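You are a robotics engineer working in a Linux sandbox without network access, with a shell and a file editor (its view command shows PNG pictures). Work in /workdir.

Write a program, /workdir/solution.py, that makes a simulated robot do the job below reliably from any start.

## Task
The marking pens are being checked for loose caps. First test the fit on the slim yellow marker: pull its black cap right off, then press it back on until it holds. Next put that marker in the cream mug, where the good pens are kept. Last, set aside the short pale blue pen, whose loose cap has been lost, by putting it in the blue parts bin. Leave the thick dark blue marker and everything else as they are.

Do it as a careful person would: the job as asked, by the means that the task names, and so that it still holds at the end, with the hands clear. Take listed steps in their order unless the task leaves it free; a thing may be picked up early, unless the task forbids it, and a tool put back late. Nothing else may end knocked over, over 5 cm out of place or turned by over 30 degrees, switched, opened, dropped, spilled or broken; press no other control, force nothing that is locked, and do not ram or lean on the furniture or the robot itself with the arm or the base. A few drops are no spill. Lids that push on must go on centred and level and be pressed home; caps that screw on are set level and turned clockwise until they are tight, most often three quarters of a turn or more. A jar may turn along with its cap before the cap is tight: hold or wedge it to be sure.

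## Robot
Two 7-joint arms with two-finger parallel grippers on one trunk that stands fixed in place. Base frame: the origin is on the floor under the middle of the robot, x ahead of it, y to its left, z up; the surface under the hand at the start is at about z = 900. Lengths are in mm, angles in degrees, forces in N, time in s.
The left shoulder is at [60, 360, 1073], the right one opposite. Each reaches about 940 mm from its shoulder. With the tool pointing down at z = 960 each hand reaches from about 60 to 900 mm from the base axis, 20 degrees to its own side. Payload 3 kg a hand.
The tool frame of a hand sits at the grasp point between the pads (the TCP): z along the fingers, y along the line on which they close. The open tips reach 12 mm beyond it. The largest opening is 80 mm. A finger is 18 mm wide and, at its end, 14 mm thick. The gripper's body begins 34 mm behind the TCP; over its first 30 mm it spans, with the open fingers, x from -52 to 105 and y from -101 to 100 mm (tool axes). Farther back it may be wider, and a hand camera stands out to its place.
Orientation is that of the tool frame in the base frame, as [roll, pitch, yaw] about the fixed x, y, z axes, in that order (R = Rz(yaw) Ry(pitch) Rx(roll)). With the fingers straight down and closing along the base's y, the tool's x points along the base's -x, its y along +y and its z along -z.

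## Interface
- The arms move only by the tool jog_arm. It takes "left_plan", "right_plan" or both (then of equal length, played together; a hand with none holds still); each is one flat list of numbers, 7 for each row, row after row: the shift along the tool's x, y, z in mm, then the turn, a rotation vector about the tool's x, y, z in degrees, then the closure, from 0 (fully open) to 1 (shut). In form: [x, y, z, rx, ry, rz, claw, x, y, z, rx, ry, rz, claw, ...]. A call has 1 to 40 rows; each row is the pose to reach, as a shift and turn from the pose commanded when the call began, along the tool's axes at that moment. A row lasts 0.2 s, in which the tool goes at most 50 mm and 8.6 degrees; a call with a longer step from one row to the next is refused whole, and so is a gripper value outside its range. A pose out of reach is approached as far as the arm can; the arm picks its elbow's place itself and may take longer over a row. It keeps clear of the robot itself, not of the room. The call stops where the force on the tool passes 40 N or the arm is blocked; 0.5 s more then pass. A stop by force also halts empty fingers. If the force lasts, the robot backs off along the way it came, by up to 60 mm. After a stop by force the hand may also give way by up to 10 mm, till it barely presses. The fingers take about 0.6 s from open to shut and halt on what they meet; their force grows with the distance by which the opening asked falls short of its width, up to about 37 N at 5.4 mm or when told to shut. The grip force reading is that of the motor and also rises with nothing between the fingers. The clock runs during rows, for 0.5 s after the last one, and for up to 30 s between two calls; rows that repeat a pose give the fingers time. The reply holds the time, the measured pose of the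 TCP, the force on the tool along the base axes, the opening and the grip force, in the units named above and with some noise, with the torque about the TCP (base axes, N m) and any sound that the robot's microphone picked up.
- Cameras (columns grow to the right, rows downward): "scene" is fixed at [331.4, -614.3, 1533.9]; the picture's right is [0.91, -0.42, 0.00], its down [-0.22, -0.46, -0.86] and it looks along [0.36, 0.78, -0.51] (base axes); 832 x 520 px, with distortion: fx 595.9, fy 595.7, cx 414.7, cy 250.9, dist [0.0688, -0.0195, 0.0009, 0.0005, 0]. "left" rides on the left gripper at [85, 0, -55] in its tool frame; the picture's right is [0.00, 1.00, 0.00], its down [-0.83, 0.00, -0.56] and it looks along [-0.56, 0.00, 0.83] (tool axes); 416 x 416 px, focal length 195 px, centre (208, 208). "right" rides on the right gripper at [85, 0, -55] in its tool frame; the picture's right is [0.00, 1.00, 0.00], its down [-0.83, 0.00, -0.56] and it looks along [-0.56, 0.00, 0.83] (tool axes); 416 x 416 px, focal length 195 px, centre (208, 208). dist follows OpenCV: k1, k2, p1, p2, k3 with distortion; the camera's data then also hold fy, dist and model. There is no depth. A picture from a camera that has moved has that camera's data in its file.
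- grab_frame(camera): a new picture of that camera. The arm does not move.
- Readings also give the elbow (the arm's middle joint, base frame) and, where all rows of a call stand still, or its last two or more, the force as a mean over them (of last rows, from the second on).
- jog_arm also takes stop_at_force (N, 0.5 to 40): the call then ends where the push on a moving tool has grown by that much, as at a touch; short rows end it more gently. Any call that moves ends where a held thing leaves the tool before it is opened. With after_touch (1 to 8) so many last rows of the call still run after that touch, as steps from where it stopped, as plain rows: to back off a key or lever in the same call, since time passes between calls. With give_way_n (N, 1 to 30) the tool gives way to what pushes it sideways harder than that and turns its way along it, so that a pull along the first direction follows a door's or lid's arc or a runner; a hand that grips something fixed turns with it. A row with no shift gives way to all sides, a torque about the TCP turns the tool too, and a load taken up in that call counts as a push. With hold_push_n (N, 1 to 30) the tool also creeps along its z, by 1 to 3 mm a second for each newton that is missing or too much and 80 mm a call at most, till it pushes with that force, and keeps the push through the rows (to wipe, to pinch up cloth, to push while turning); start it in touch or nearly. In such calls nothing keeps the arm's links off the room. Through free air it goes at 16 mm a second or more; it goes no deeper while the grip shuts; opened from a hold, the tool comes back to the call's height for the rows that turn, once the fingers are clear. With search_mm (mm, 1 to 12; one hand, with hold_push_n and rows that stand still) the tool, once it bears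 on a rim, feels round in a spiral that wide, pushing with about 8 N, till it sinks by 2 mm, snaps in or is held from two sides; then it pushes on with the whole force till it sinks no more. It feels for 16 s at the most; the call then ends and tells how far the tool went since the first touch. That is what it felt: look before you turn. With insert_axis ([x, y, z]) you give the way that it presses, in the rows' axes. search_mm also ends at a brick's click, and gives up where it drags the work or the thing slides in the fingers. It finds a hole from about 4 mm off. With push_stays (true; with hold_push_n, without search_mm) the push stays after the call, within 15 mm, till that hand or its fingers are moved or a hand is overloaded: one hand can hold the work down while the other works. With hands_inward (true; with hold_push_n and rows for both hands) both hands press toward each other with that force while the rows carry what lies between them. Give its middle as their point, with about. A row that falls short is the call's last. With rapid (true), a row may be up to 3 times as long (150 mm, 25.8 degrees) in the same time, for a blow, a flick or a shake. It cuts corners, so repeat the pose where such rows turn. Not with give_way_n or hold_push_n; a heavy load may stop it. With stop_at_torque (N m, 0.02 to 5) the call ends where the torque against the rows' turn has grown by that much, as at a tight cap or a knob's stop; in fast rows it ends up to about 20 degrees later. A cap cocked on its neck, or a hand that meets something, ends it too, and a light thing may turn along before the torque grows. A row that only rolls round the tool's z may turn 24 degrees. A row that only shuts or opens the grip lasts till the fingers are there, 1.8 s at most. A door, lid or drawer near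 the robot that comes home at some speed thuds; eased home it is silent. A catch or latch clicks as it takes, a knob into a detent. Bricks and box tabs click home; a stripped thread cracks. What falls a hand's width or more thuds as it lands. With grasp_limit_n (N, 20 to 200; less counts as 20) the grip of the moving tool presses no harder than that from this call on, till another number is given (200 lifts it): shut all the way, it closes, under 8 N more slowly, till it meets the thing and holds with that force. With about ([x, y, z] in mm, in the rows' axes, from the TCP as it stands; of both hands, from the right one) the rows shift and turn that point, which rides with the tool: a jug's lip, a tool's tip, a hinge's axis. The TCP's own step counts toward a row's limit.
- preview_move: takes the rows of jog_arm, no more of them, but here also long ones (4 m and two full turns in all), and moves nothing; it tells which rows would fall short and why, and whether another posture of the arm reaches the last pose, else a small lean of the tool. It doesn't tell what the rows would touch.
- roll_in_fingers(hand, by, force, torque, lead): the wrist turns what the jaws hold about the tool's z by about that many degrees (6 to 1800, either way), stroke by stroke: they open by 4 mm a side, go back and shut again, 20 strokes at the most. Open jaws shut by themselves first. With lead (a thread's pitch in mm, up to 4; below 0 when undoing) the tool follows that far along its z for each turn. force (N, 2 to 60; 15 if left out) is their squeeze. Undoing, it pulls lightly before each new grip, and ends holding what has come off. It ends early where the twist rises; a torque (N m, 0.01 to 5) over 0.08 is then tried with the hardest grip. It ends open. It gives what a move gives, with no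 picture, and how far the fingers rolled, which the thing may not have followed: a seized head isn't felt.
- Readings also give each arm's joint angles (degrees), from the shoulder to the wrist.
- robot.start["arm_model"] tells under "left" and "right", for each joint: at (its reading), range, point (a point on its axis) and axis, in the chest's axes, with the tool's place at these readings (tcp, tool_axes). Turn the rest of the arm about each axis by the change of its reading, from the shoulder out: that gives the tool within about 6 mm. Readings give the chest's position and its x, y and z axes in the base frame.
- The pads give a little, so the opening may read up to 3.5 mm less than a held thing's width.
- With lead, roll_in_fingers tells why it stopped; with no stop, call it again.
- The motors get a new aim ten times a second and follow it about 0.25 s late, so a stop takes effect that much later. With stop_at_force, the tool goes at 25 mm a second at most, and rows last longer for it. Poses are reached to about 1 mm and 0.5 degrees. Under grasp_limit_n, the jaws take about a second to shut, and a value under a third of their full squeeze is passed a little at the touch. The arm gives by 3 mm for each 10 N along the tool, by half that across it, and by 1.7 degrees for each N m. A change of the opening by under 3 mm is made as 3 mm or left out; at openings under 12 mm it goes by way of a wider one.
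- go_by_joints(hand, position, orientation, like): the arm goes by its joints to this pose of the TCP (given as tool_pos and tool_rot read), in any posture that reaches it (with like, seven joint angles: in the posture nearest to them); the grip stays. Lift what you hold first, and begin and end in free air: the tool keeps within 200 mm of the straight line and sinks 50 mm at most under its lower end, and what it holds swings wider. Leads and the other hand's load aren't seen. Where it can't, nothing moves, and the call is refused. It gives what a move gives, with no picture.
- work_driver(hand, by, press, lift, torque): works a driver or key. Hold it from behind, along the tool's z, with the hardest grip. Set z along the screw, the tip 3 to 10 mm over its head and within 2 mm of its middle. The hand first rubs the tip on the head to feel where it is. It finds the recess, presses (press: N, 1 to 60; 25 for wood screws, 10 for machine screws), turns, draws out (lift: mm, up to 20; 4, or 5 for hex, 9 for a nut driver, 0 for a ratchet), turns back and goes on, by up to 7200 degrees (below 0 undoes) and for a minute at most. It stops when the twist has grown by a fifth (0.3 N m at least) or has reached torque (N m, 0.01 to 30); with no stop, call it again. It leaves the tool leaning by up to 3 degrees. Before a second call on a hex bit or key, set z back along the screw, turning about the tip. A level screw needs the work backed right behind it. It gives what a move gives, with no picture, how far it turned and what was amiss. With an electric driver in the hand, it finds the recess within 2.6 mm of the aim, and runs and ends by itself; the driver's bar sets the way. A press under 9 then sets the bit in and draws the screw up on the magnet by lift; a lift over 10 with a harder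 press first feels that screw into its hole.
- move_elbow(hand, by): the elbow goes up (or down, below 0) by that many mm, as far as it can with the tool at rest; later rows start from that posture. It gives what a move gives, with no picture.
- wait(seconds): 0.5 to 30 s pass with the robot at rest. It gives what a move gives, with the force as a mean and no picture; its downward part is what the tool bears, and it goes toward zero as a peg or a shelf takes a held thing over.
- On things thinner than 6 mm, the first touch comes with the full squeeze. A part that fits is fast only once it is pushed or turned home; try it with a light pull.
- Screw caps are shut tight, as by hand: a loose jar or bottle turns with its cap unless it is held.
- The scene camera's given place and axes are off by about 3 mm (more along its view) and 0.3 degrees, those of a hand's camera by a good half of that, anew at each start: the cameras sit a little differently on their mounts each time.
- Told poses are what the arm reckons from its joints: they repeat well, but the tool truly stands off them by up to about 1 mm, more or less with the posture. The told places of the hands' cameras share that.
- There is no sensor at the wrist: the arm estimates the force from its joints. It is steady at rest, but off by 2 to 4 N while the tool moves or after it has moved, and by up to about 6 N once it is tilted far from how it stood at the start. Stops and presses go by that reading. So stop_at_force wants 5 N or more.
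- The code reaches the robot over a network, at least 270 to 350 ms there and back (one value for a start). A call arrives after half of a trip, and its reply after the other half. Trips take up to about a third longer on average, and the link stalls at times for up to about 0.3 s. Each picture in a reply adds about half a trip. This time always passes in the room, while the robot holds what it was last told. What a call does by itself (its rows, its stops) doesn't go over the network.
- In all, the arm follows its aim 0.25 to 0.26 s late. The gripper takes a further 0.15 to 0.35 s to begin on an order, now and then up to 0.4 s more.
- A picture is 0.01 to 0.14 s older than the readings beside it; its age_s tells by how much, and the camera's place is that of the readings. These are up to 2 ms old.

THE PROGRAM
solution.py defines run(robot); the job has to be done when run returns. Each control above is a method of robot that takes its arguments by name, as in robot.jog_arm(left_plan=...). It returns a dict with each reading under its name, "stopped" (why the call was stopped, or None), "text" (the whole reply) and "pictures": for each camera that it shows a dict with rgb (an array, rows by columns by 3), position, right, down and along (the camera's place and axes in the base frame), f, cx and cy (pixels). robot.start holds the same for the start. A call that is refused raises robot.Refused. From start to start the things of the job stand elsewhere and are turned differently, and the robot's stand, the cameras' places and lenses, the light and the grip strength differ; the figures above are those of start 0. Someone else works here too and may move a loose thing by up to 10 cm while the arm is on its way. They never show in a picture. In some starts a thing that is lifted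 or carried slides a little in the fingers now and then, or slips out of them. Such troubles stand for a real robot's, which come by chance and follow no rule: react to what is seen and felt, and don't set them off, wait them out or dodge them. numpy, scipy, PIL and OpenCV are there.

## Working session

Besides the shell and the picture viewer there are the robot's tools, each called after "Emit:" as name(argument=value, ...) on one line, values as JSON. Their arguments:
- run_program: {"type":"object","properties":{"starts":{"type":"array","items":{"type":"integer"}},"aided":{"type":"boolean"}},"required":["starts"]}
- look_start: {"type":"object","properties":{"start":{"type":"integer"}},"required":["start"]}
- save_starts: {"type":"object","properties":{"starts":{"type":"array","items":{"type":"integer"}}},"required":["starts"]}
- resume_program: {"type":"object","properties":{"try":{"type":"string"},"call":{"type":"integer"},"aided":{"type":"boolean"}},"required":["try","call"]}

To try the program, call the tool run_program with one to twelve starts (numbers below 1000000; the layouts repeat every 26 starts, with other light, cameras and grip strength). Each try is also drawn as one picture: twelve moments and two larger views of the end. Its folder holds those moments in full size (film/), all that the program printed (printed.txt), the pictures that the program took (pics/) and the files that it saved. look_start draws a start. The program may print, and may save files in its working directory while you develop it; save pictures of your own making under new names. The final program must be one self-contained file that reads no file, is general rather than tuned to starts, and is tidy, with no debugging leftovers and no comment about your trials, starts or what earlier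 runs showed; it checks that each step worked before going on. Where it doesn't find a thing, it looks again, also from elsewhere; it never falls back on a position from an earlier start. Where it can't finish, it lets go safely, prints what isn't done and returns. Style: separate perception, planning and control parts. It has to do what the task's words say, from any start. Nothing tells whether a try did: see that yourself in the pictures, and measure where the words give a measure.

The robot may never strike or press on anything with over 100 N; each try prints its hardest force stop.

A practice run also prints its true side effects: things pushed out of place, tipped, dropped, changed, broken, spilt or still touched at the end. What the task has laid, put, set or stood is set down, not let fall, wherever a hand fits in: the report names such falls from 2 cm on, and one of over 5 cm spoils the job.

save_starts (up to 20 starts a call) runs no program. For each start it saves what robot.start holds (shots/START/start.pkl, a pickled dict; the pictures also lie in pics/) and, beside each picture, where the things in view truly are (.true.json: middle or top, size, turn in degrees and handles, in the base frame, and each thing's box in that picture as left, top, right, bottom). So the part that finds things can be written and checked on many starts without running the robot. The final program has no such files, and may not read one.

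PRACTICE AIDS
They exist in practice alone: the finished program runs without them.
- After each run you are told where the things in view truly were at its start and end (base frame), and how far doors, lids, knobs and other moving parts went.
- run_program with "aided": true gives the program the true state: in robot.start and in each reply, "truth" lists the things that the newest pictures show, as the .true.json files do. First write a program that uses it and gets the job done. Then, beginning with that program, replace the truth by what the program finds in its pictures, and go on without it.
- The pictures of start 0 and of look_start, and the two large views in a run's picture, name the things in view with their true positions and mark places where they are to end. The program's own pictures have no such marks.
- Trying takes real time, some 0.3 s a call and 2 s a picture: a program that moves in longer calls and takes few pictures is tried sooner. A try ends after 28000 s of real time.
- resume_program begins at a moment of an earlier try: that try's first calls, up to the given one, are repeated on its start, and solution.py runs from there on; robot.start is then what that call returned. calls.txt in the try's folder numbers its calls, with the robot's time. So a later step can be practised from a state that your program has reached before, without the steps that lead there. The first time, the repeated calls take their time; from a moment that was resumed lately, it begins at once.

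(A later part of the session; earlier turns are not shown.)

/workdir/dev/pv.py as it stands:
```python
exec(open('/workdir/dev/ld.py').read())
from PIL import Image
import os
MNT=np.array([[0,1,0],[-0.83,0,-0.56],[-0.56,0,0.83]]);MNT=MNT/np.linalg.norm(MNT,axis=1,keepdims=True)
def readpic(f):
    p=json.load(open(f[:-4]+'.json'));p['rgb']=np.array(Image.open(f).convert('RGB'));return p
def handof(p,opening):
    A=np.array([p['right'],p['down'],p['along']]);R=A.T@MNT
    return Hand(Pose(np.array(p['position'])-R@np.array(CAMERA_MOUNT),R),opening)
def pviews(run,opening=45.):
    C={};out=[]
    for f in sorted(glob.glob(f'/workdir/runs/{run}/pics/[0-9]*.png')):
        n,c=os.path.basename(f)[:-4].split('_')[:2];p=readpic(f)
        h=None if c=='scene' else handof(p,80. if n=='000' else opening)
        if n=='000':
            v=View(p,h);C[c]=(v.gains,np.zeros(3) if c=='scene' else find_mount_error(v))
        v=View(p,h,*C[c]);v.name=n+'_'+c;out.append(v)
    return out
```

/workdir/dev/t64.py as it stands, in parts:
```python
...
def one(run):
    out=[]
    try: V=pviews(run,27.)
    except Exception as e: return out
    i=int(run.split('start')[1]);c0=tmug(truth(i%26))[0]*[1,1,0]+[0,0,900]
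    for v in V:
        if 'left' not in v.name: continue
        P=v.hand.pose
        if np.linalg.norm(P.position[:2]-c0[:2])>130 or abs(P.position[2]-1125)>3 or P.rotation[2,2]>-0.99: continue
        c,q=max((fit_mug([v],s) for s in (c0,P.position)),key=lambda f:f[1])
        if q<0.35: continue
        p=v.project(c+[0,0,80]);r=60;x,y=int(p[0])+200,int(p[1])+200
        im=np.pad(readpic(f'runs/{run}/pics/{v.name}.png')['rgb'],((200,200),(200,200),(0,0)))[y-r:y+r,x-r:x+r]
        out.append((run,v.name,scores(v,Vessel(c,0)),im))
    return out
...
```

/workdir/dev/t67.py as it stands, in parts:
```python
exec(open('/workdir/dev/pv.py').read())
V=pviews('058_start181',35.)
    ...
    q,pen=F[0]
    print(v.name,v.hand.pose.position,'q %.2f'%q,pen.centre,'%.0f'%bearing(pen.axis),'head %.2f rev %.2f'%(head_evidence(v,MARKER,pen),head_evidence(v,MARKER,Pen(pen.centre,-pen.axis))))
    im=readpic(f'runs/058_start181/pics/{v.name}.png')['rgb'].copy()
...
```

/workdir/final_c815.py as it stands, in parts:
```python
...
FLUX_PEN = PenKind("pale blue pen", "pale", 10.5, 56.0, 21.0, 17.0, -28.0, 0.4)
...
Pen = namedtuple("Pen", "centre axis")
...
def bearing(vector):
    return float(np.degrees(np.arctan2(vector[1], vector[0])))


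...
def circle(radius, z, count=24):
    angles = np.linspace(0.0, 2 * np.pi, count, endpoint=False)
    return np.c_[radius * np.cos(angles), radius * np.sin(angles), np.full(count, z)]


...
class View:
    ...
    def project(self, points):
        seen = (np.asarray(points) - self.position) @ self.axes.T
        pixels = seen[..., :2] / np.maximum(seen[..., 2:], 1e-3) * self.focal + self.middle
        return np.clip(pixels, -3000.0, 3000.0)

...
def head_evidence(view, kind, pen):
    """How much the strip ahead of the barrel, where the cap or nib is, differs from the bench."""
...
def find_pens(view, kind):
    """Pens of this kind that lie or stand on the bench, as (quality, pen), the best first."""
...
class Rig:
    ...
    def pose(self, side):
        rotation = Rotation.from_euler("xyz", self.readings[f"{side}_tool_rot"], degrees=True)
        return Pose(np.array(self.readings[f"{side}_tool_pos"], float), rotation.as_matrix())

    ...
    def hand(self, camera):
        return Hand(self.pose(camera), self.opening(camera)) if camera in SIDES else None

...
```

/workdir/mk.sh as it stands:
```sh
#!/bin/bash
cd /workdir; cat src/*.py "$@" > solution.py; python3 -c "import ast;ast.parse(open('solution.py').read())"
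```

Emit:
resume_program(try="058_start181", call=53, aided=true)

```text
start 181: the program ran to its end; ended at 99 s after 3 calls; force stops 0; side effects: marker lemon is still touched; picture: runs/060_start181/film.png
truly, at the start (base frame, mm): bullet marker middle [610.0, 18.0, 908.0], turned -90.0 degrees; mug middle [682.0, 241.0, 947.0], turned 98.0 degrees; flux pen middle [532.0, -129.0, 910.0], turned -67.0 degrees; parts bin middle [845.0, 57.0, 962.0], turned -76.0 degrees; aluminium block middle [610.0, -340.0, 915.0], turned -90.0 degrees; kitchen scale tare button middle [664.0, -235.0, 919.0], slid to -0.0 (shut 0.0, open 2.0); paint marker cap middle [555.0, 273.0, 912.0], turned -136.0 degrees; paint marker middle [517.0, 249.0, 912.0], turned -91.0 degrees; kitchen scale middle [750.0, -180.0, 909.0], turned -90.0 degrees; spray bottle trigger middle [883.0, 460.0, 1125.0], turned to -0.0 degrees (shut 0.0, open 20.0); sponge middle [750.0, 430.0, 916.0]; sanding block middle [780.0, 270.0, 915.0], turned -85.0 degrees; desk fan vanes middle [787.0, 664.0, 1165.0], turned to 0.0 degrees (shut 0.0, open 180.0)
truly, at the end (base frame, mm): bullet marker middle [547.0, 33.0, 1040.0], turned 177.0 degrees; mug middle [682.0, 241.0, 947.0], turned 98.0 degrees; flux pen middle [532.0, -129.0, 910.0], turned -67.0 degrees; parts bin middle [845.0, 57.0, 962.0], turned -76.0 degrees; bullet marker cap middle [547.0, 67.0, 1046.0], turned 177.0 degrees; paint marker middle [517.0, 249.0, 912.0], turned -91.0 degrees; paint marker cap middle [555.0, 273.0, 912.0], turned -136.0 degrees; kitchen scale tare button middle [664.0, -235.0, 919.0], slid to -0.0 (shut 0.0, open 2.0); kitchen scale middle [750.0, -180.0, 909.0], turned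 -90.0 degrees; sanding block middle [780.0, 270.0, 915.0], turned -85.0 degrees; aluminium block middle [610.0, -340.0, 915.0], turned -90.0 degrees
truly, parts that move: kitchen scale tare button slides from 0 (shut) to 2 (open) mm: -0 at the start, -0 to -0 on the way, -0 at the end; spray bottle trigger turns from 0 (shut) to 20 (open) degrees: -0 at the start, -0 to -0 on the way, -0 at the end; desk fan vanes turns from 0 (shut) to 180 (open) degrees: 0 at the start, 0 to 0 on the way, 0 at the end
time_s: 97.6
left_tool_pos: [546.5, 81.2, 1115.8]
left_tool_rot: [-180.0, 45.2, 89.9]
left_contact_force: [-2.0, -0.3, 1.2]
left_ft_torque: [0.28, -0.16, -0.1]
left_grip_width: 0.0
left_finger_force: 29.9
left_joint angles: [21.7, -5.5, -1.9, 125.8, 53.7, 55.7, -100.6]
left_elbow: [108.9, 343.0, 1395.0]
right_tool_pos: [546.4, 3.4, 1045.9]
right_tool_rot: [-179.8, 45.0, -89.8]
right_contact_force: [-0.6, -1.5, -1.6]
right_ft_torque: [0.15, -0.04, -0.06]
right_grip_width: 17.1
right_finger_force: 38.4
right_joint angles: [5.3, 5.6, 25.4, 123.5, 59.0, 42.3, -102.4]
right_elbow: [161.1, -315.0, 1380.1]
left joints allow a turn about the tool's z of: [100.0, -220.0]
chest position: [0.1, 0.2, 1073.0]
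chest axes: [[1.0, -0.0001, 0.0002], [0.0001, 1.0, -0.0002], [-0.0002, 0.0002, 1.0]]
left tips in right [-92.4  -0.3   5.5]
left bullet marker [-16.   -0.6  24.4] 79
left bullet marker cap [-45.7  -0.7  44.2] 79
right bullet marker [-16.8  -0.6  25.1] 79
right bullet marker cap [-45.   -0.7  44.9] 79
scene bullet marker [-16.8  -0.6  25.1] 79
scene bullet marker cap [-45.   -0.7  44.9] 79
```

Emit:
resume_program(try="058_start181", call=54, aided=true)

```text
start 181: the program ran to its end; ended at 102 s after 3 calls; force stops 0; side effects: marker lemon is still touched; picture: runs/061_start181/film.png
truly, at the start (base frame, mm): bullet marker middle [610.0, 18.0, 908.0], turned -90.0 degrees; mug middle [682.0, 241.0, 947.0], turned 98.0 degrees; flux pen middle [532.0, -129.0, 910.0], turned -67.0 degrees; parts bin middle [845.0, 57.0, 962.0], turned -76.0 degrees; aluminium block middle [610.0, -340.0, 915.0], turned -90.0 degrees; kitchen scale tare button middle [664.0, -235.0, 919.0], slid to -0.0 (shut 0.0, open 2.0); paint marker cap middle [555.0, 273.0, 912.0], turned -136.0 degrees; paint marker middle [517.0, 249.0, 912.0], turned -91.0 degrees; kitchen scale middle [750.0, -180.0, 909.0], turned -90.0 degrees; spray bottle trigger middle [883.0, 460.0, 1125.0], turned to -0.0 degrees (shut 0.0, open 20.0); sponge middle [750.0, 430.0, 916.0]; sanding block middle [780.0, 270.0, 915.0], turned -85.0 degrees; desk fan vanes middle [787.0, 664.0, 1165.0], turned to 0.0 degrees (shut 0.0, open 180.0)
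truly, at the end (base frame, mm): bullet marker middle [547.0, 32.0, 1040.0], turned 177.0 degrees; mug middle [682.0, 241.0, 947.0], turned 98.0 degrees; flux pen middle [532.0, -129.0, 910.0], turned -67.0 degrees; parts bin middle [845.0, 57.0, 962.0], turned -76.0 degrees; bullet marker cap middle [547.0, 67.0, 1046.0], turned 177.0 degrees; paint marker middle [517.0, 249.0, 912.0], turned -91.0 degrees; paint marker cap middle [555.0, 273.0, 912.0], turned -136.0 degrees; kitchen scale tare button middle [664.0, -235.0, 919.0], slid to -0.0 (shut 0.0, open 2.0); kitchen scale middle [750.0, -180.0, 909.0], turned -90.0 degrees; sanding block middle [780.0, 270.0, 915.0], turned -85.0 degrees; aluminium block middle [610.0, -340.0, 915.0], turned -90.0 degrees
truly, parts that move: kitchen scale tare button slides from 0 (shut) to 2 (open) mm: -0 at the start, -0 to -0 on the way, -0 at the end; spray bottle trigger turns from 0 (shut) to 20 (open) degrees: -0 at the start, -0 to -0 on the way, -0 at the end; desk fan vanes turns from 0 (shut) to 180 (open) degrees: 0 at the start, 0 to 0 on the way, 0 at the end
time_s: 100.1
left_tool_pos: [546.7, 52.6, 1088.0]
left_tool_rot: [179.9, 44.9, 89.9]
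left_contact_force: [-1.6, -0.1, 1.0]
left_ft_torque: [0.17, -0.16, 0.05]
left_grip_width: 0.0
left_finger_force: 29.9
left_joint angles: [23.4, -2.0, 0.1, 125.7, 56.2, 51.2, -101.7]
left_elbow: [124.9, 332.0, 1392.0]
right_tool_pos: [546.5, 3.4, 1045.8]
right_tool_rot: [-179.8, 45.0, -89.9]
right_contact_force: [-0.8, -0.9, 0.0]
right_ft_torque: [-0.03, -0.08, -0.06]
right_grip_width: 17.1
right_finger_force: 38.4
right_joint angles: [5.3, 5.6, 25.4, 123.5, 59.0, 42.3, -102.4]
right_elbow: [161.1, -315.0, 1380.1]
left joints allow a turn about the tool's z of: [100.0, -220.0]
chest position: [0.3, 0.1, 1073.0]
chest axes: [[1.0, 0.0, 0.0], [0.0, 1.0, 0.0], [0.0, 0.0, 1.0]]
left tips in right [-52.6  -0.3   5. ]
left bullet marker [-16.1  -0.5  24.3] 79
left bullet marker cap [-45.1  -0.5  44.8] 79
right bullet marker [-16.1  -0.5  24.3] 79
right bullet marker cap [-45.1  -0.5  44.8] 79
scene bullet marker [-16.1  -0.5  24.3] 79
scene bullet marker cap [-45.1  -0.5  44.8] 79
```

Emit:
resume_program(try="058_start181", call=93, aided=true)

```text
start 181: the program ran to its end; ended at 171 s after 3 calls; force stops 0; side effects: marker lemon/cap is still touched; picture: runs/062_start181/film.png
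truly, at the start (base frame, mm): bullet marker middle [610.0, 18.0, 908.0], turned -90.0 degrees; mug middle [682.0, 241.0, 947.0], turned 98.0 degrees; flux pen middle [532.0, -129.0, 910.0], turned -67.0 degrees; parts bin middle [845.0, 57.0, 962.0], turned -76.0 degrees; aluminium block middle [610.0, -340.0, 915.0], turned -90.0 degrees; kitchen scale tare button middle [664.0, -235.0, 919.0], slid to -0.0 (shut 0.0, open 2.0); paint marker cap middle [555.0, 273.0, 912.0], turned -136.0 degrees; paint marker middle [517.0, 249.0, 912.0], turned -91.0 degrees; kitchen scale middle [750.0, -180.0, 909.0], turned -90.0 degrees; spray bottle trigger middle [883.0, 460.0, 1125.0], turned to -0.0 degrees (shut 0.0, open 20.0); sponge middle [750.0, 430.0, 916.0]; sanding block middle [780.0, 270.0, 915.0], turned -85.0 degrees; desk fan vanes middle [787.0, 664.0, 1165.0], turned to 0.0 degrees (shut 0.0, open 180.0)
truly, at the end (base frame, mm): bullet marker middle [546.0, -14.0, 1020.0], turned 157.0 degrees; mug middle [682.0, 241.0, 947.0], turned 98.0 degrees; flux pen middle [532.0, -129.0, 910.0], turned -67.0 degrees; parts bin middle [845.0, 57.0, 962.0], turned -76.0 degrees; bullet marker cap middle [547.0, 11.0, 1045.0], turned 157.0 degrees; paint marker middle [517.0, 249.0, 912.0], turned -91.0 degrees; paint marker cap middle [555.0, 273.0, 912.0], turned -136.0 degrees; kitchen scale tare button middle [664.0, -235.0, 919.0], slid to -0.0 (shut 0.0, open 2.0); kitchen scale middle [750.0, -180.0, 909.0], turned -90.0 degrees; sanding block middle [780.0, 270.0, 915.0], turned -85.0 degrees; aluminium block middle [610.0, -340.0, 915.0], turned -90.0 degrees
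truly, parts that move: kitchen scale tare button slides from 0 (shut) to 2 (open) mm: -0 at the start, -0 to -0 on the way, -0 at the end; spray bottle trigger turns from 0 (shut) to 20 (open) degrees: -0 at the start, -0 to -0 on the way, -0 at the end; desk fan vanes turns from 0 (shut) to 180 (open) degrees: 0 at the start, 0 to 0 on the way, 0 at the end
time_s: 169.6
left_tool_pos: [547.2, 81.3, 1115.4]
left_tool_rot: [-179.2, 45.2, 90.6]
left_contact_force: [-2.3, 0.6, 1.9]
left_ft_torque: [0.36, -0.16, 0.18]
left_grip_width: 0.0
left_finger_force: 29.9
left_joint angles: [21.1, -5.2, -1.5, 125.5, 53.6, 56.2, -100.2]
left_elbow: [110.9, 343.0, 1395.0]
right_tool_pos: [546.7, 3.5, 1044.4]
right_tool_rot: [179.7, 45.0, -90.6]
right_contact_force: [0.6, 0.3, -2.0]
right_ft_torque: [0.07, 0.09, 0.13]
right_grip_width: 15.4
right_finger_force: 38.4
right_joint angles: [8.2, 5.7, 22.5, 123.5, 59.4, 42.4, -102.2]
right_elbow: [161.1, -314.0, 1380.1]
left joints allow a turn about the tool's z of: [100.0, -220.0]
chest position: [0.2, 0.2, 1073.0]
chest axes: [[1.0, 0.0, 0.0001], [0.0, 1.0, -0.0001], [-0.0001, 0.0001, 1.0]]
left tips in right [-93.2   0.3   4.8]
left bullet marker [29.6  0.5  4.9] 45
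left bullet marker cap [-5.7 -0.2  4.9] 45
right bullet marker [29.6  0.5  4.9] 45
right bullet marker cap [-5.7 -0.2  4.9] 45
scene bullet marker [29.6  0.5  4.9] 45
scene bullet marker cap [-5.7 -0.2  4.9] 45
```

Emit:
resume_program(try="058_start181", call=94, aided=true)

```text
start 181: the program ran to its end; ended at 174 s after 3 calls; force stops 0; side effects: marker lemon/cap is still touched; picture: runs/063_start181/film.png
truly, at the start (base frame, mm): bullet marker middle [610.0, 18.0, 908.0], turned -90.0 degrees; mug middle [682.0, 241.0, 947.0], turned 98.0 degrees; flux pen middle [532.0, -129.0, 910.0], turned -67.0 degrees; parts bin middle [845.0, 57.0, 962.0], turned -76.0 degrees; aluminium block middle [610.0, -340.0, 915.0], turned -90.0 degrees; kitchen scale tare button middle [664.0, -235.0, 919.0], slid to -0.0 (shut 0.0, open 2.0); paint marker cap middle [555.0, 273.0, 912.0], turned -136.0 degrees; paint marker middle [517.0, 249.0, 912.0], turned -91.0 degrees; kitchen scale middle [750.0, -180.0, 909.0], turned -90.0 degrees; spray bottle trigger middle [883.0, 460.0, 1125.0], turned to -0.0 degrees (shut 0.0, open 20.0); sponge middle [750.0, 430.0, 916.0]; sanding block middle [780.0, 270.0, 915.0], turned -85.0 degrees; desk fan vanes middle [787.0, 664.0, 1165.0], turned to 0.0 degrees (shut 0.0, open 180.0)
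truly, at the end (base frame, mm): bullet marker middle [546.0, -14.0, 1020.0], turned 157.0 degrees; mug middle [682.0, 241.0, 947.0], turned 98.0 degrees; flux pen middle [532.0, -129.0, 910.0], turned -67.0 degrees; parts bin middle [845.0, 57.0, 962.0], turned -76.0 degrees; bullet marker cap middle [547.0, 11.0, 1045.0], turned 157.0 degrees; paint marker middle [517.0, 249.0, 912.0], turned -91.0 degrees; paint marker cap middle [555.0, 273.0, 912.0], turned -136.0 degrees; kitchen scale tare button middle [664.0, -235.0, 919.0], slid to -0.0 (shut 0.0, open 2.0); kitchen scale middle [750.0, -180.0, 909.0], turned -90.0 degrees; sanding block middle [780.0, 270.0, 915.0], turned -85.0 degrees; aluminium block middle [610.0, -340.0, 915.0], turned -90.0 degrees
truly, parts that move: kitchen scale tare button slides from 0 (shut) to 2 (open) mm: -0 at the start, -0 to -0 on the way, -0 at the end; spray bottle trigger turns from 0 (shut) to 20 (open) degrees: -0 at the start, -0 to -0 on the way, -0 at the end; desk fan vanes turns from 0 (shut) to 180 (open) degrees: 0 at the start, 0 to 0 on the way, 0 at the end
time_s: 172.3
left_tool_pos: [546.8, 52.9, 1087.0]
left_tool_rot: [-179.2, 45.2, 90.6]
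left_contact_force: [-2.7, 1.6, 0.8]
left_ft_torque: [0.23, -0.29, 0.21]
left_grip_width: 0.0
left_finger_force: 29.9
left_joint angles: [22.9, -1.8, 0.4, 125.6, 56.6, 51.7, -101.7]
left_elbow: [126.9, 331.0, 1391.0]
right_tool_pos: [546.9, 3.4, 1044.3]
right_tool_rot: [179.7, 45.0, -90.6]
right_contact_force: [-1.1, -0.3, 0.4]
right_ft_torque: [-0.08, -0.05, 0.01]
right_grip_width: 15.4
right_finger_force: 38.4
right_joint angles: [8.2, 5.7, 22.5, 123.5, 59.4, 42.3, -102.2]
right_elbow: [161.1, -314.0, 1380.1]
left joints allow a turn about the tool's z of: [100.0, -220.0]
chest position: [0.3, 0.1, 1073.0]
chest axes: [[1.0, 0.0, 0.0], [0.0, 1.0, 0.0], [0.0, 0.0, 1.0]]
left tips in right [-53.2   0.6   4.8]
left bullet marker [29.5  0.7  4.9] 45
left bullet marker cap [-5.9 -0.   4.9] 45
right bullet marker [29.5  0.7  4.9] 45
right bullet marker cap [-5.9 -0.   4.9] 45
scene bullet marker [29.5  0.7  4.9] 45
scene bullet marker cap [-5.9 -0.   4.9] 45
```

```bash
cd /workdir && ./mk.sh && md5sum solution.py final_c815.py && rm final_c815.py
```

```text
c815ac121e857b5b83a0c16052fd0f79  solution.py
c815ac121e857b5b83a0c16052fd0f79  final_c815.py
```

Emit:
run_program(starts=[188,189,190,191,192,193,194,195,196,197,198,199], aided=false)

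```text
start 188: the program ran to its end; ended at 176 s after 79 calls; force stops 0; side effects: none; picture: runs/064_start188/film.png
truly, at the start (base frame, mm): bullet marker middle [610.0, 18.0, 908.0], turned -90.0 degrees; mug middle [568.0, 135.0, 947.0], turned -26.0 degrees; flux pen middle [532.0, -129.0, 910.0], turned -67.0 degrees; parts bin middle [834.0, 67.0, 962.0], turned -84.0 degrees; kitchen scale tare button middle [664.0, -235.0, 919.0], slid to -0.0 (shut 0.0, open 2.0); aluminium block middle [610.0, -340.0, 915.0], turned -90.0 degrees; kitchen scale middle [750.0, -180.0, 909.0], turned -90.0 degrees; paint marker cap middle [555.0, 273.0, 912.0], turned -136.0 degrees; paint marker middle [517.0, 249.0, 912.0], turned -91.0 degrees; sanding block middle [780.0, 270.0, 915.0], turned -85.0 degrees; battery charger plug middle [976.0, -300.0, 992.0], turned -90.0 degrees; bullet marker cap middle [642.0, 33.0, 908.0], turned -134.0 degrees; sponge middle [750.0, 430.0, 916.0]; battery charger middle [810.0, -475.0, 924.0], turned -90.0 degrees
truly, at the end (base frame, mm): bullet marker middle [553.0, 147.0, 951.0], turned 136.0 degrees; mug middle [568.0, 135.0, 947.0], turned -26.0 degrees; flux pen middle [860.0, 89.0, 914.0], turned -27.0 degrees; parts bin middle [834.0, 67.0, 962.0], turned -84.0 degrees; bullet marker cap middle [553.0, 147.0, 986.0], turned 136.0 degrees; paint marker middle [517.0, 249.0, 912.0], turned -91.0 degrees; paint marker cap middle [555.0, 273.0, 912.0], turned -136.0 degrees
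truly, parts that move: kitchen scale tare button slides from 0 (shut) to 2 (open) mm: -0 at the start, -0 to -0 on the way, -0 at the end
The job is done.

start 189: the program ran to its end; ended at 197 s after 79 calls; force stops 0; side effects: flux pen was let fall 3 cm into its place; picture: runs/064_start189/film.png
truly, at the start (base frame, mm): bullet marker middle [660.0, 18.0, 908.0], turned -90.0 degrees; mug middle [654.0, 372.0, 947.0], turned 5.0 degrees; flux pen middle [582.0, -129.0, 910.0], turned -67.0 degrees; parts bin middle [875.0, 36.0, 962.0], turned 99.0 degrees; paint marker cap middle [605.0, 273.0, 912.0], turned -136.0 degrees; paint marker middle [567.0, 249.0, 912.0], turned -91.0 degrees; spray bottle trigger middle [933.0, 460.0, 1125.0], turned to -0.0 degrees (shut 0.0, open 20.0); sanding block middle [830.0, 270.0, 915.0], turned -85.0 degrees; sponge middle [800.0, 430.0, 916.0]
truly, at the end (base frame, mm): mug middle [654.0, 372.0, 947.0], turned 5.0 degrees; flux pen middle [925.0, 69.0, 914.0], turned -120.0 degrees; parts bin middle [875.0, 36.0, 962.0], turned 99.0 degrees; bullet marker cap middle [636.0, 372.0, 986.0], turned 135.0 degrees; paint marker middle [567.0, 249.0, 912.0], turned -91.0 degrees; paint marker cap middle [605.0, 273.0, 912.0], turned -136.0 degrees
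truly, parts that move: spray bottle trigger turns from 0 (shut) to 20 (open) degrees: -0 at the start, -0 to -0 on the way, -0 at the end; desk fan vanes turns from 0 (shut) to 180 (open) degrees: 0 at the start, 0 to 0 on the way, 0 at the end; desk fan speed dial turns from 0 (shut) to 120 (open) degrees: 0 at the start, 0 to 0 on the way, 0 at the end; kitchen scale tare button slides from 0 (shut) to 2 (open) mm: -0 at the start, -0 to -0 on the way, -0 at the end
The job is done.

start 190: the program ran to its end; ended at 195 s after 79 calls; force stops 0; side effects: flux pen was let fall 3 cm into its place; picture: runs/064_start190/film.png
truly, at the start (base frame, mm): bullet marker middle [660.0, -32.0, 908.0], turned -90.0 degrees; mug middle [585.0, 372.0, 947.0], turned 153.0 degrees; flux pen middle [582.0, -179.0, 910.0], turned -67.0 degrees; parts bin middle [892.0, 54.0, 962.0], turned 91.0 degrees; kitchen scale tare button middle [714.0, -285.0, 919.0], slid to -0.0 (shut 0.0, open 2.0); paint marker cap middle [605.0, 223.0, 912.0], turned -136.0 degrees; paint marker middle [567.0, 199.0, 912.0], turned -91.0 degrees; bullet marker cap middle [692.0, -17.0, 908.0], turned -134.0 degrees; aluminium block middle [660.0, -390.0, 915.0], turned -90.0 degrees; kitchen scale middle [800.0, -230.0, 909.0], turned -90.0 degrees
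truly, at the end (base frame, mm): mug middle [585.0, 372.0, 947.0], turned 153.0 degrees; flux pen middle [823.0, 70.0, 914.0], turned 81.0 degrees; parts bin middle [892.0, 54.0, 962.0], turned 91.0 degrees; bullet marker cap middle [603.0, 365.0, 986.0], turned 135.0 degrees; paint marker middle [567.0, 199.0, 912.0], turned -91.0 degrees; paint marker cap middle [605.0, 223.0, 912.0], turned -136.0 degrees
truly, parts that move: kitchen scale tare button slides from 0 (shut) to 2 (open) mm: -0 at the start, -0 to -0 on the way, -0 at the end; spray bottle trigger turns from 0 (shut) to 20 (open) degrees: -0 at the start, -0 to -0 on the way, -0 at the end; desk fan vanes turns from 0 (shut) to 180 (open) degrees: 0 at the start, 0 to 0 on the way, 0 at the end; desk fan speed dial turns from 0 (shut) to 120 (open) degrees: 0 at the start, 0 to 0 on the way, 0 at the end
The job is done.

start 191: the program ran to its end; ended at 303 s after 142 calls; force stops 0; side effects: none; picture: runs/064_start191/film.png
truly, at the start (base frame, mm): bullet marker middle [660.0, -32.0, 908.0], turned -90.0 degrees; mug middle [617.0, 81.0, 947.0], turned -15.0 degrees; flux pen middle [582.0, -179.0, 910.0], turned -67.0 degrees; parts bin middle [885.0, 10.0, 962.0], turned -111.0 degrees; paint marker cap middle [605.0, 223.0, 912.0], turned -136.0 degrees; paint marker middle [567.0, 199.0, 912.0], turned -91.0 degrees; spray bottle trigger middle [933.0, 410.0, 1125.0], turned to -0.0 degrees (shut 0.0, open 20.0); sanding block middle [830.0, 220.0, 915.0], turned -85.0 degrees; bullet marker cap middle [692.0, -17.0, 908.0], turned -134.0 degrees; sponge middle [800.0, 380.0, 916.0]; kitchen scale tare button middle [714.0, -285.0, 919.0], slid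 to -0.0 (shut 0.0, open 2.0)
truly, at the end (base frame, mm): bullet marker middle [601.0, 88.0, 951.0], turned 137.0 degrees; mug middle [617.0, 81.0, 947.0], turned -15.0 degrees; flux pen middle [841.0, 41.0, 943.0], turned -94.0 degrees; parts bin middle [885.0, 10.0, 962.0], turned -111.0 degrees; bullet marker cap middle [601.0, 88.0, 986.0], turned 137.0 degrees; paint marker middle [567.0, 199.0, 912.0], turned -91.0 degrees; paint marker cap middle [605.0, 223.0, 912.0], turned -136.0 degrees
truly, parts that move: spray bottle trigger turns from 0 (shut) to 20 (open) degrees: -0 at the start, -0 to -0 on the way, -0 at the end; kitchen scale tare button slides from 0 (shut) to 2 (open) mm: -0 at the start, -0 to -0 on the way, -0 at the end
Setback: a move was stopped (stopped in row 4 (right hand): the held thing left the tool; the commanded pose is now the measured one).
The job is done.

start 192: the program ran to its end; ended at 187 s after 83 calls; force stops 0; side effects: none; picture: runs/064_start192/film.png
truly, at the start (base frame, mm): bullet marker middle [660.0, 68.0, 908.0], turned -90.0 degrees; mug middle [560.0, 174.0, 947.0], turned -19.0 degrees; flux pen middle [582.0, -79.0, 910.0], turned -67.0 degrees; parts bin middle [900.0, 120.0, 962.0], turned -90.0 degrees; paint marker middle [567.0, 299.0, 912.0], turned -91.0 degrees
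truly, at the end (base frame, mm): mug middle [560.0, 174.0, 947.0], turned -19.0 degrees; flux pen middle [873.0, 108.0, 914.0], turned -1.0 degrees; parts bin middle [900.0, 120.0, 962.0], turned -90.0 degrees; bullet marker cap middle [546.0, 181.0, 986.0], turned 123.0 degrees; paint marker middle [567.0, 299.0, 912.0], turned -91.0 degrees; paint marker cap middle [605.0, 323.0, 912.0], turned -136.0 degrees
truly, parts that move: spray bottle trigger turns from 0 (shut) to 20 (open) degrees: -0 at the start, -0 to -0 on the way, -0 at the end; kitchen scale tare button slides from 0 (shut) to 2 (open) mm: -0 at the start, -0 to -0 on the way, -0 at the end
The job is done.

start 193: the program ran to its end; ended at 177 s after 81 calls; force stops 0; side effects: flux pen was let fall 2 cm into its place; picture: runs/064_start193/film.png
truly, at the start (base frame, mm): bullet marker middle [610.0, -32.0, 908.0], turned -90.0 degrees; mug middle [605.0, 339.0, 947.0], turned 129.0 degrees; flux pen middle [532.0, -179.0, 910.0], turned -67.0 degrees; parts bin middle [832.0, 18.0, 962.0], turned -180.0 degrees; paint marker middle [517.0, 199.0, 912.0], turned -91.0 degrees; paint marker cap middle [555.0, 223.0, 912.0], turned -136.0 degrees; kitchen scale tare button middle [664.0, -285.0, 919.0], slid to -0.0 (shut 0.0, open 2.0); kitchen scale middle [750.0, -230.0, 909.0], turned -90.0 degrees; bullet marker cap middle [642.0, -17.0, 908.0], turned -134.0 degrees; aluminium block middle [610.0, -390.0, 915.0], turned -90.0 degrees
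truly, at the end (base frame, mm): bullet marker middle [617.0, 328.0, 951.0], turned 136.0 degrees; mug middle [605.0, 339.0, 947.0], turned 129.0 degrees; flux pen middle [826.0, 100.0, 914.0], turned -41.0 degrees; parts bin middle [832.0, 18.0, 962.0], turned -180.0 degrees; bullet marker cap middle [617.0, 328.0, 986.0], turned 136.0 degrees; paint marker cap middle [555.0, 223.0, 912.0], turned -136.0 degrees; paint marker middle [517.0, 199.0, 912.0], turned -91.0 degrees; spray bottle trigger middle [883.0, 410.0, 1125.0], turned to -0.0 degrees (shut 0.0, open 20.0); sponge middle [750.0, 380.0, 916.0]; desk fan vanes middle [787.0, 614.0, 1165.0], turned to 0.0 degrees (shut 0.0, open 180.0)
truly, parts that move: kitchen scale tare button slides from 0 (shut) to 2 (open) mm: -0 at the start, -0 to -0 on the way, -0 at the end; spray bottle trigger turns from 0 (shut) to 20 (open) degrees: -0 at the start, -0 to -0 on the way, -0 at the end; desk fan vanes turns from 0 (shut) to 180 (open) degrees: 0 at the start, 0 to 0 on the way, 0 at the end; desk fan speed dial turns from 0 (shut) to 120 (open) degrees: 0 at the start, 0 to 0 on the way, 0 at the end
The job is done.

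start 194: the program ran to its end; ended at 180 s after 79 calls; force stops 0; side effects: none; picture: runs/064_start194/film.png
truly, at the start (base frame, mm): bullet marker middle [660.0, 18.0, 908.0], turned -90.0 degrees; mug middle [666.0, 389.0, 947.0], turned 4.0 degrees; flux pen middle [582.0, -129.0, 910.0], turned -67.0 degrees; parts bin middle [887.0, 47.0, 962.0], turned -74.0 degrees; kitchen scale tare button middle [714.0, -235.0, 919.0], slid to -0.0 (shut 0.0, open 2.0); aluminium block middle [660.0, -340.0, 915.0], turned -90.0 degrees; paint marker middle [567.0, 249.0, 912.0], turned -91.0 degrees; kitchen scale middle [800.0, -180.0, 909.0], turned -90.0 degrees; bullet marker cap middle [692.0, 33.0, 908.0], turned -134.0 degrees; paint marker cap middle [605.0, 273.0, 912.0], turned -136.0 degrees
truly, at the end (base frame, mm): bullet marker middle [650.0, 389.0, 951.0], turned 134.0 degrees; mug middle [666.0, 389.0, 947.0], turned 4.0 degrees; flux pen middle [813.0, 49.0, 914.0], turned 109.0 degrees; parts bin middle [887.0, 47.0, 962.0], turned -74.0 degrees; bullet marker cap middle [650.0, 389.0, 986.0], turned 134.0 degrees; paint marker middle [567.0, 249.0, 912.0], turned -91.0 degrees; paint marker cap middle [605.0, 273.0, 912.0], turned -136.0 degrees
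truly, parts that move: kitchen scale tare button slides from 0 (shut) to 2 (open) mm: -0 at the start, -0 to -0 on the way, -0 at the end; spray bottle trigger turns from 0 (shut) to 20 (open) degrees: -0 at the start, -0 to -0 on the way, -0 at the end; desk fan vanes turns from 0 (shut) to 180 (open) degrees: 0 at the start, 0 to 0 on the way, 0 at the end; desk fan speed dial turns from 0 (shut) to 120 (open) degrees: 0 at the start, 0 to 0 on the way, 0 at the end
The job is done.

start 195: the program ran to its end; ended at 236 s after 103 calls; force stops 0; side effects: flux pen was let fall 2 cm into its place; picture: runs/064_start195/film.png
truly, at the start (base frame, mm): bullet marker middle [660.0, 18.0, 908.0], turned -90.0 degrees; mug middle [715.0, 273.0, 947.0], turned -168.0 degrees; flux pen middle [582.0, -129.0, 910.0], turned -67.0 degrees; parts bin middle [932.0, 61.0, 962.0], turned -169.0 degrees; paint marker middle [567.0, 249.0, 912.0], turned -91.0 degrees; paint marker cap middle [605.0, 273.0, 912.0], turned -136.0 degrees; kitchen scale tare button middle [714.0, -235.0, 919.0], slid to -0.0 (shut 0.0, open 2.0); aluminium block middle [660.0, -340.0, 915.0], turned -90.0 degrees; kitchen scale middle [800.0, -180.0, 909.0], turned -90.0 degrees; bullet marker cap middle [692.0, 33.0, 908.0], turned -134.0 degrees
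truly, at the end (base frame, mm): mug middle [715.0, 273.0, 947.0], turned -168.0 degrees; flux pen middle [881.0, 108.0, 914.0], turned 24.0 degrees; parts bin middle [932.0, 61.0, 962.0], turned -169.0 degrees; paint marker middle [567.0, 249.0, 912.0], turned -91.0 degrees; paint marker cap middle [605.0, 273.0, 912.0], turned -136.0 degrees; bullet marker cap middle [733.0, 281.0, 986.0], turned 135.0 degrees
truly, parts that move: kitchen scale tare button slides from 0 (shut) to 2 (open) mm: -0 at the start, -0 to -0 on the way, -0 at the end; spray bottle trigger turns from 0 (shut) to 20 (open) degrees: -0 at the start, -0 to -0 on the way, -0 at the end; desk fan vanes turns from 0 (shut) to 180 (open) degrees: 0 at the start, 0 to 0 on the way, 0 at the end; desk fan speed dial turns from 0 (shut) to 120 (open) degrees: 0 at the start, 0 to 0 on the way, 0 at the end
Setback: a move was stopped (stopped in row 17 (right hand): the held thing left the tool; the commanded pose is now the measured one).
The job is done.

start 196: the program ran to its end; ended at 186 s after 89 calls; force stops 0; side effects: none; picture: runs/064_start196/film.png
truly, at the start (base frame, mm): bullet marker middle [660.0, 18.0, 908.0], turned -90.0 degrees; mug middle [510.0, 92.0, 947.0], turned -66.0 degrees; flux pen middle [582.0, -129.0, 910.0], turned -67.0 degrees; parts bin middle [900.0, 70.0, 962.0], turned -90.0 degrees; paint marker middle [567.0, 249.0, 912.0], turned -91.0 degrees; paint marker cap middle [605.0, 273.0, 912.0], turned -136.0 degrees; bullet marker cap middle [692.0, 33.0, 908.0], turned -134.0 degrees
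truly, at the end (base frame, mm): bullet marker middle [503.0, 111.0, 951.0], turned 136.0 degrees; mug middle [510.0, 92.0, 947.0], turned -66.0 degrees; flux pen middle [862.0, 68.0, 914.0], turned -71.0 degrees; parts bin middle [900.0, 70.0, 962.0], turned -90.0 degrees; bullet marker cap middle [503.0, 111.0, 986.0], turned 136.0 degrees; paint marker middle [567.0, 249.0, 912.0], turned -91.0 degrees; paint marker cap middle [605.0, 273.0, 912.0], turned -136.0 degrees
truly, parts that move: spray bottle trigger turns from 0 (shut) to 20 (open) degrees: -0 at the start, -0 to -0 on the way, -0 at the end; kitchen scale tare button slides from 0 (shut) to 2 (open) mm: -0 at the start, -0 to -0 on the way, -0 at the end
The job is done.

start 197: the program ran to its end; ended at 199 s after 82 calls; force stops 0; side effects: flux pen was let fall 3 cm into its place; picture: runs/064_start197/film.png
truly, at the start (base frame, mm): bullet marker middle [710.0, 18.0, 908.0], turned -90.0 degrees; mug middle [694.0, 387.0, 947.0], turned 116.0 degrees; flux pen middle [632.0, -129.0, 910.0], turned -67.0 degrees; parts bin middle [937.0, 70.0, 962.0], turned 75.0 degrees; paint marker middle [617.0, 249.0, 912.0], turned -91.0 degrees; kitchen scale tare button middle [764.0, -235.0, 919.0], slid to -0.0 (shut 0.0, open 2.0); paint marker cap middle [655.0, 273.0, 912.0], turned -136.0 degrees; bullet marker cap middle [742.0, 33.0, 908.0], turned -134.0 degrees
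truly, at the end (base frame, mm): bullet marker middle [696.0, 380.0, 951.0], turned 132.0 degrees; mug middle [694.0, 387.0, 947.0], turned 116.0 degrees; flux pen middle [878.0, 111.0, 914.0], turned 69.0 degrees; parts bin middle [937.0, 70.0, 962.0], turned 75.0 degrees; bullet marker cap middle [688.0, 389.0, 984.0], turned 133.0 degrees; paint marker middle [617.0, 249.0, 912.0], turned -91.0 degrees; paint marker cap middle [655.0, 273.0, 912.0], turned -136.0 degrees
truly, parts that move: kitchen scale tare button slides from 0 (shut) to 2 (open) mm: -0 at the start, -0 to -0 on the way, -0 at the end; spray bottle trigger turns from 0 (shut) to 20 (open) degrees: -0 at the start, -0 to -0 on the way, -0 at the end; desk fan vanes turns from 0 (shut) to 180 (open) degrees: 0 at the start, 0 to 0 on the way, 0 at the end; desk fan speed dial turns from 0 (shut) to 120 (open) degrees: 0 at the start, 0 to 0 on the way, 0 at the end
The job is done.

start 198: the program ran to its end; ended at 196 s after 91 calls; force stops 0; side effects: none; picture: runs/064_start198/film.png
truly, at the start (base frame, mm): bullet marker middle [660.0, 68.0, 908.0], turned -90.0 degrees; mug middle [628.0, 203.0, 947.0], turned -1.0 degrees; flux pen middle [582.0, -79.0, 910.0], turned -67.0 degrees; parts bin middle [869.0, 143.0, 962.0], turned -75.0 degrees; aluminium block middle [660.0, -290.0, 915.0], turned -90.0 degrees; kitchen scale tare button middle [714.0, -185.0, 919.0], slid to -0.0 (shut 0.0, open 2.0); paint marker middle [567.0, 299.0, 912.0], turned -91.0 degrees; paint marker cap middle [605.0, 323.0, 912.0], turned -136.0 degrees; kitchen scale middle [800.0, -130.0, 909.0], turned -90.0 degrees
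truly, at the end (base frame, mm): bullet marker middle [607.0, 206.0, 951.0], turned 136.0 degrees; mug middle [628.0, 203.0, 947.0], turned -1.0 degrees; flux pen middle [904.0, 160.0, 914.0], turned -62.0 degrees; parts bin middle [869.0, 143.0, 962.0], turned -75.0 degrees; bullet marker cap middle [607.0, 206.0, 986.0], turned 136.0 degrees; paint marker middle [567.0, 299.0, 912.0], turned -91.0 degrees; paint marker cap middle [605.0, 323.0, 912.0], turned -136.0 degrees
truly, parts that move: kitchen scale tare button slides from 0 (shut) to 2 (open) mm: -0 at the start, -0 to -0 on the way, -0 at the end; spray bottle trigger turns from 0 (shut) to 20 (open) degrees: -0 at the start, -0 to -0 on the way, -0 at the end
The job is done.

start 199: the program ran to its end; ended at 424 s after 202 calls; force stops 0; side effects: none; picture: runs/064_start199/film.png
truly, at the start (base frame, mm): bullet marker middle [610.0, -32.0, 908.0], turned -90.0 degrees; mug middle [482.0, 322.0, 947.0], turned -159.0 degrees; flux pen middle [532.0, -179.0, 910.0], turned -67.0 degrees; parts bin middle [818.0, 19.0, 962.0], turned -120.0 degrees; kitchen scale tare button middle [664.0, -285.0, 919.0], slid to -0.0 (shut 0.0, open 2.0); kitchen scale middle [750.0, -230.0, 909.0], turned -90.0 degrees; aluminium block middle [610.0, -390.0, 915.0], turned -90.0 degrees; bullet marker cap middle [642.0, -17.0, 908.0], turned -134.0 degrees; paint marker middle [517.0, 199.0, 912.0], turned -91.0 degrees
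truly, at the end (base frame, mm): bullet marker middle [501.0, 330.0, 951.0], turned 75.0 degrees; mug middle [482.0, 322.0, 947.0], turned -159.0 degrees; flux pen middle [848.0, -21.0, 914.0], turned 30.0 degrees; parts bin middle [818.0, 19.0, 962.0], turned -120.0 degrees; bullet marker cap middle [501.0, 330.0, 986.0], turned 80.0 degrees; paint marker cap middle [555.0, 223.0, 912.0], turned -136.0 degrees; paint marker middle [517.0, 199.0, 912.0], turned -91.0 degrees; spray bottle trigger middle [883.0, 410.0, 1125.0], turned to -0.0 degrees (shut 0.0, open 20.0); guide rail middle [580.0, 550.0, 907.0], turned -90.0 degrees; sponge middle [750.0, 380.0, 916.0]; desk fan vanes middle [787.0, 614.0, 1165.0], turned to 0.0 degrees (shut 0.0, open 180.0)
truly, parts that move: kitchen scale tare button slides from 0 (shut) to 2 (open) mm: -0 at the start, -0 to -0 on the way, -0 at the end; spray bottle trigger turns from 0 (shut) to 20 (open) degrees: -0 at the start, -0 to -0 on the way, -0 at the end; desk fan vanes turns from 0 (shut) to 180 (open) degrees: 0 at the start, 0 to 0 on the way, 0 at the end; desk fan speed dial turns from 0 (shut) to 120 (open) degrees: 0 at the start, 0 to 0 on the way, 0 at the end
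Setback: a move was stopped (stopped in row 17 (right hand): the held thing left the tool; the commanded pose is now the measured one).
Setback: a move was stopped (stopped in row 5 (left hand): the held thing left the tool; the commanded pose is now the measured one).
Setback: a move was stopped (stopped in row 21 (right hand): the held thing left the tool; the commanded pose is now the measured one).
The job is done.
```

```bash
cd /workdir && python3 - <<'E'
import numpy as np,glob
from PIL import Image
D={176:((720,200,-1),(702,203),(956,99,177),(937,178)),177:((694,440,-116),(706,458),(902,100,2),(888,61)),
178:((591,448,-148),(608,459),(850,120,-90),(872,112)),179:((704,162,90),(702,146),(900,70,-90),(840,91)),
180:((626,379,141),(642,371),(887,69,0),(862,40)),181:((682,241,98),(681,226),(845,57,-76),(879,89)),
182:((715,121,93),(714,102),(900,70,-90),(818,92)),183:((517,141,-175),(537,144),(839,43,-68),(873,59)),
184:((539,137,172),(558,137),(817,103,-97),(865,110)),185:((677,200,98),(677,185),(850,20,-90),(795,50)),
186:((646,110,-85),(644,131),(837,-3,-77),(816,-20)),187:((646,186,82),(646,169),(852,80,-97),(876,74)),
188:((568,135,-26),(553,147),(834,67,-84),(860,89)),189:((654,372,5),(636,372),(875,36,99),(925,69)),
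190:((585,372,153),(603,365),(892,54,91),(823,70)),191:((617,81,-15),(601,88),(885,10,-111),(841,41)),
192:((560,174,-19),(546,181),(900,120,-90),(873,108)),193:((605,339,129),(617,328),(832,18,-180),(826,100)),
194:((666,389,4),(650,389),(887,47,-74),(813,49)),195:((715,273,-168),(733,281),(932,61,-169),(881,108)),
196:((510,92,-66),(503,111),(900,70,-90),(862,68)),197:((694,387,116),(688,389),(937,70,75),(878,111)),
198:((628,203,-1),(607,206),(869,143,-75),(904,160)),199:((482,322,-159),(501,330),(818,19,-120),(848,-21))}
h=lambda a:np.array([np.cos(np.radians(a)),np.sin(np.radians(a))])
o=np.array([[np.linalg.norm(np.array(c)-(np.array(m[:2])-18.5*h(m[2]))),abs((np.array(p)-b[:2])@h(b[2]+90)),abs((np.array(p)-b[:2])@h(b[2]))] for m,c,b,p in D.values()])
print('worst: cap off mug axis %.0f/35, pen along %.0f/117, across %.0f/75'%tuple(o.max(0)))
runs=sorted(glob.glob('runs/05[78]_*')+glob.glob('runs/064_*'))
print(len(runs),'with setbacks',[r[-3:] for r in runs if 'Setback' in open(r+'/printed.txt').read()])
print('done',sum('The job is done' in open(r+'/printed.txt').read() for r in runs))
fs=sorted(glob.glob('runs/064_start191/pics/*.png'))[-2:];print(fs)
ims=[Image.open(f).convert('RGB') for f in fs];ims=[i.resize((i.width*620//i.height,620)) for i in ims]
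Image.fromarray(np.hstack([np.array(i) for i in ims])).save('dev/z.png')
E
md5sum solution.py runs/064_start199/solution.py
```

```text
worst: cap off mug axis 23/35, pen along 82/117, across 41/75
36 with setbacks ['164', '165', '169', '171', '173', '177', '180', '181', '191', '195', '199']
done 36
['runs/064_start191/pics/172_left.png', 'runs/064_start191/pics/173_scene.png']
c815ac121e857b5b83a0c16052fd0f79  solution.py
c815ac121e857b5b83a0c16052fd0f79  runs/064_start199/solution.py
```

View /workdir/dev/z.png

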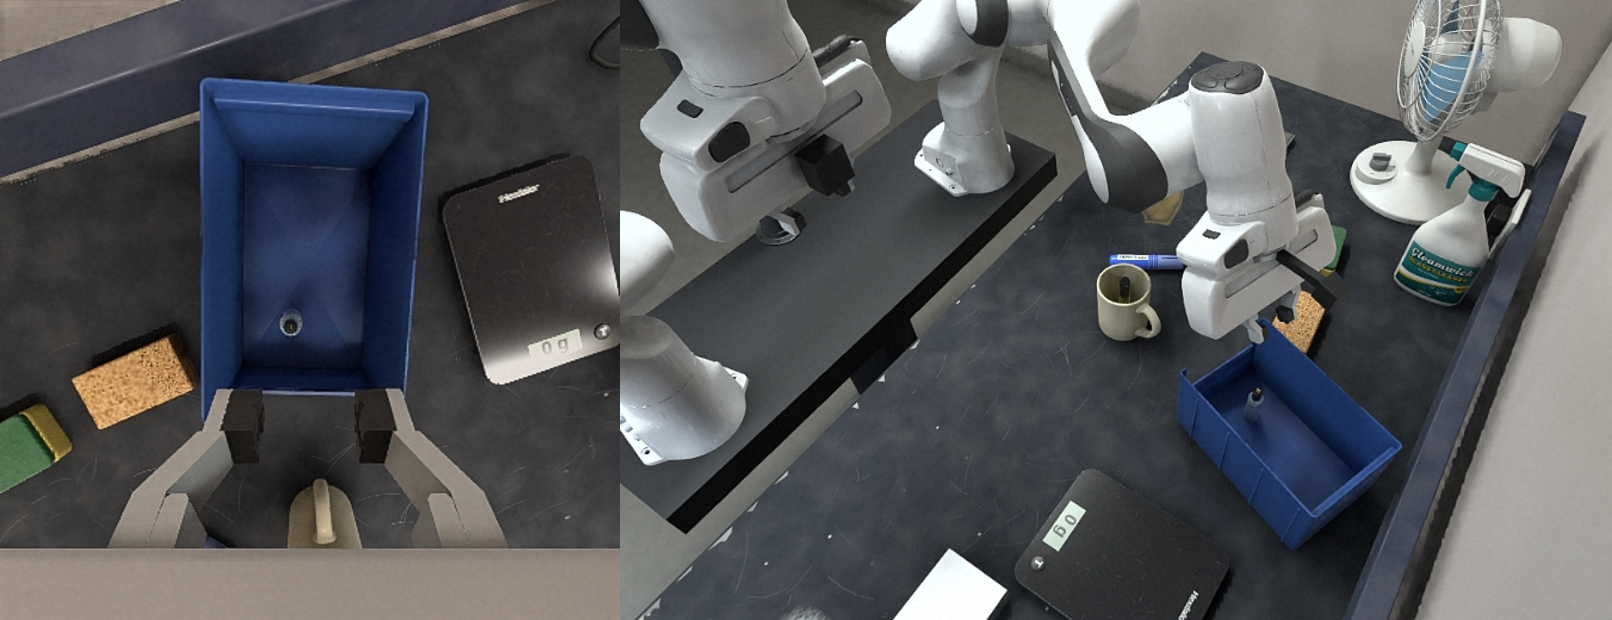

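```bash
cd /workdir && cat > dev/t68.py <<'E'
exec(open('/workdir/dev/pv.py').read())
run=sys.argv[1]
V=pviews(run,39.)
ims=[]
for v in V:
    if v.hand is None or v.hand.pose.position[2]>1100: continue
    F=find_pens(v,FLUX_PEN)
    if not F: continue
    q,pen=F[0]
    print(v.name,v.hand.pose.position,'q %.2f'%q,pen.centre,'%.0f'%bearing(pen.axis),'head %.2f rev %.2f'%(head_evidence(v,FLUX_PEN,pen),head_evidence(v,FLUX_PEN,Pen(pen.centre,-pen.axis))))
    im=readpic(f'runs/{run}/pics/{v.name}.png')['rgb'].copy()
    a,b=v.project([pen.centre,pen.centre+49*pen.axis]).astype(int)
    cv2.circle(im,tuple(map(int,b)),3,(255,0,0),1)
    im=np.pad(im,((200,200),(200,200),(0,0)));r=100
    im=cv2.resize(im[a[1]+200-r:a[1]+200+r,a[0]+200-r:a[0]+200+r],(300,300));cv2.putText(im,v.name,(2,14),0,.5,(0,255,0),1);ims.append(im)
while len(ims)%4: ims.append(0*ims[0])
Image.fromarray(np.vstack([np.hstack(ims[i:i+4]) for i in range(0,len(ims),4)])).save('dev/z.png')
E
python3 dev/t68.py 064_start191
```

```text
063_right [ 568.1 -187.7 1046.6] q 0.89 [ 570.8 -185.   910.5] 33 head 0.37 rev 0.04
069_right [ 585.8 -172.1  955.5] q 0.63 [ 567.7 -187.5  910.5] 33 head 0.43 rev 0.13
094_right [ 558.7 -186.5 1046.4] q 0.78 [ 562.4 -186.7  928. ] 0 head 0.35 rev 0.05
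117_left [ 563.4 -181.5 1046.3] q 0.94 [ 563.3 -154.6  910.5] 89 head 0.39 rev 0.04
122_left [ 565.8 -138.   955.5] q 0.75 [ 563.4 -154.8  910.5] 89 head 0.42 rev 0.24
138_right [ 619.4 -136.  1045.3] q 0.90 [ 612.7 -136.3  910.5] 180 head 0.29 rev 0.09
143_right [ 595.3 -136.6  956.1] q 0.67 [ 608.6 -136.6  910.5] 0 head 0.53 rev 0.40
```

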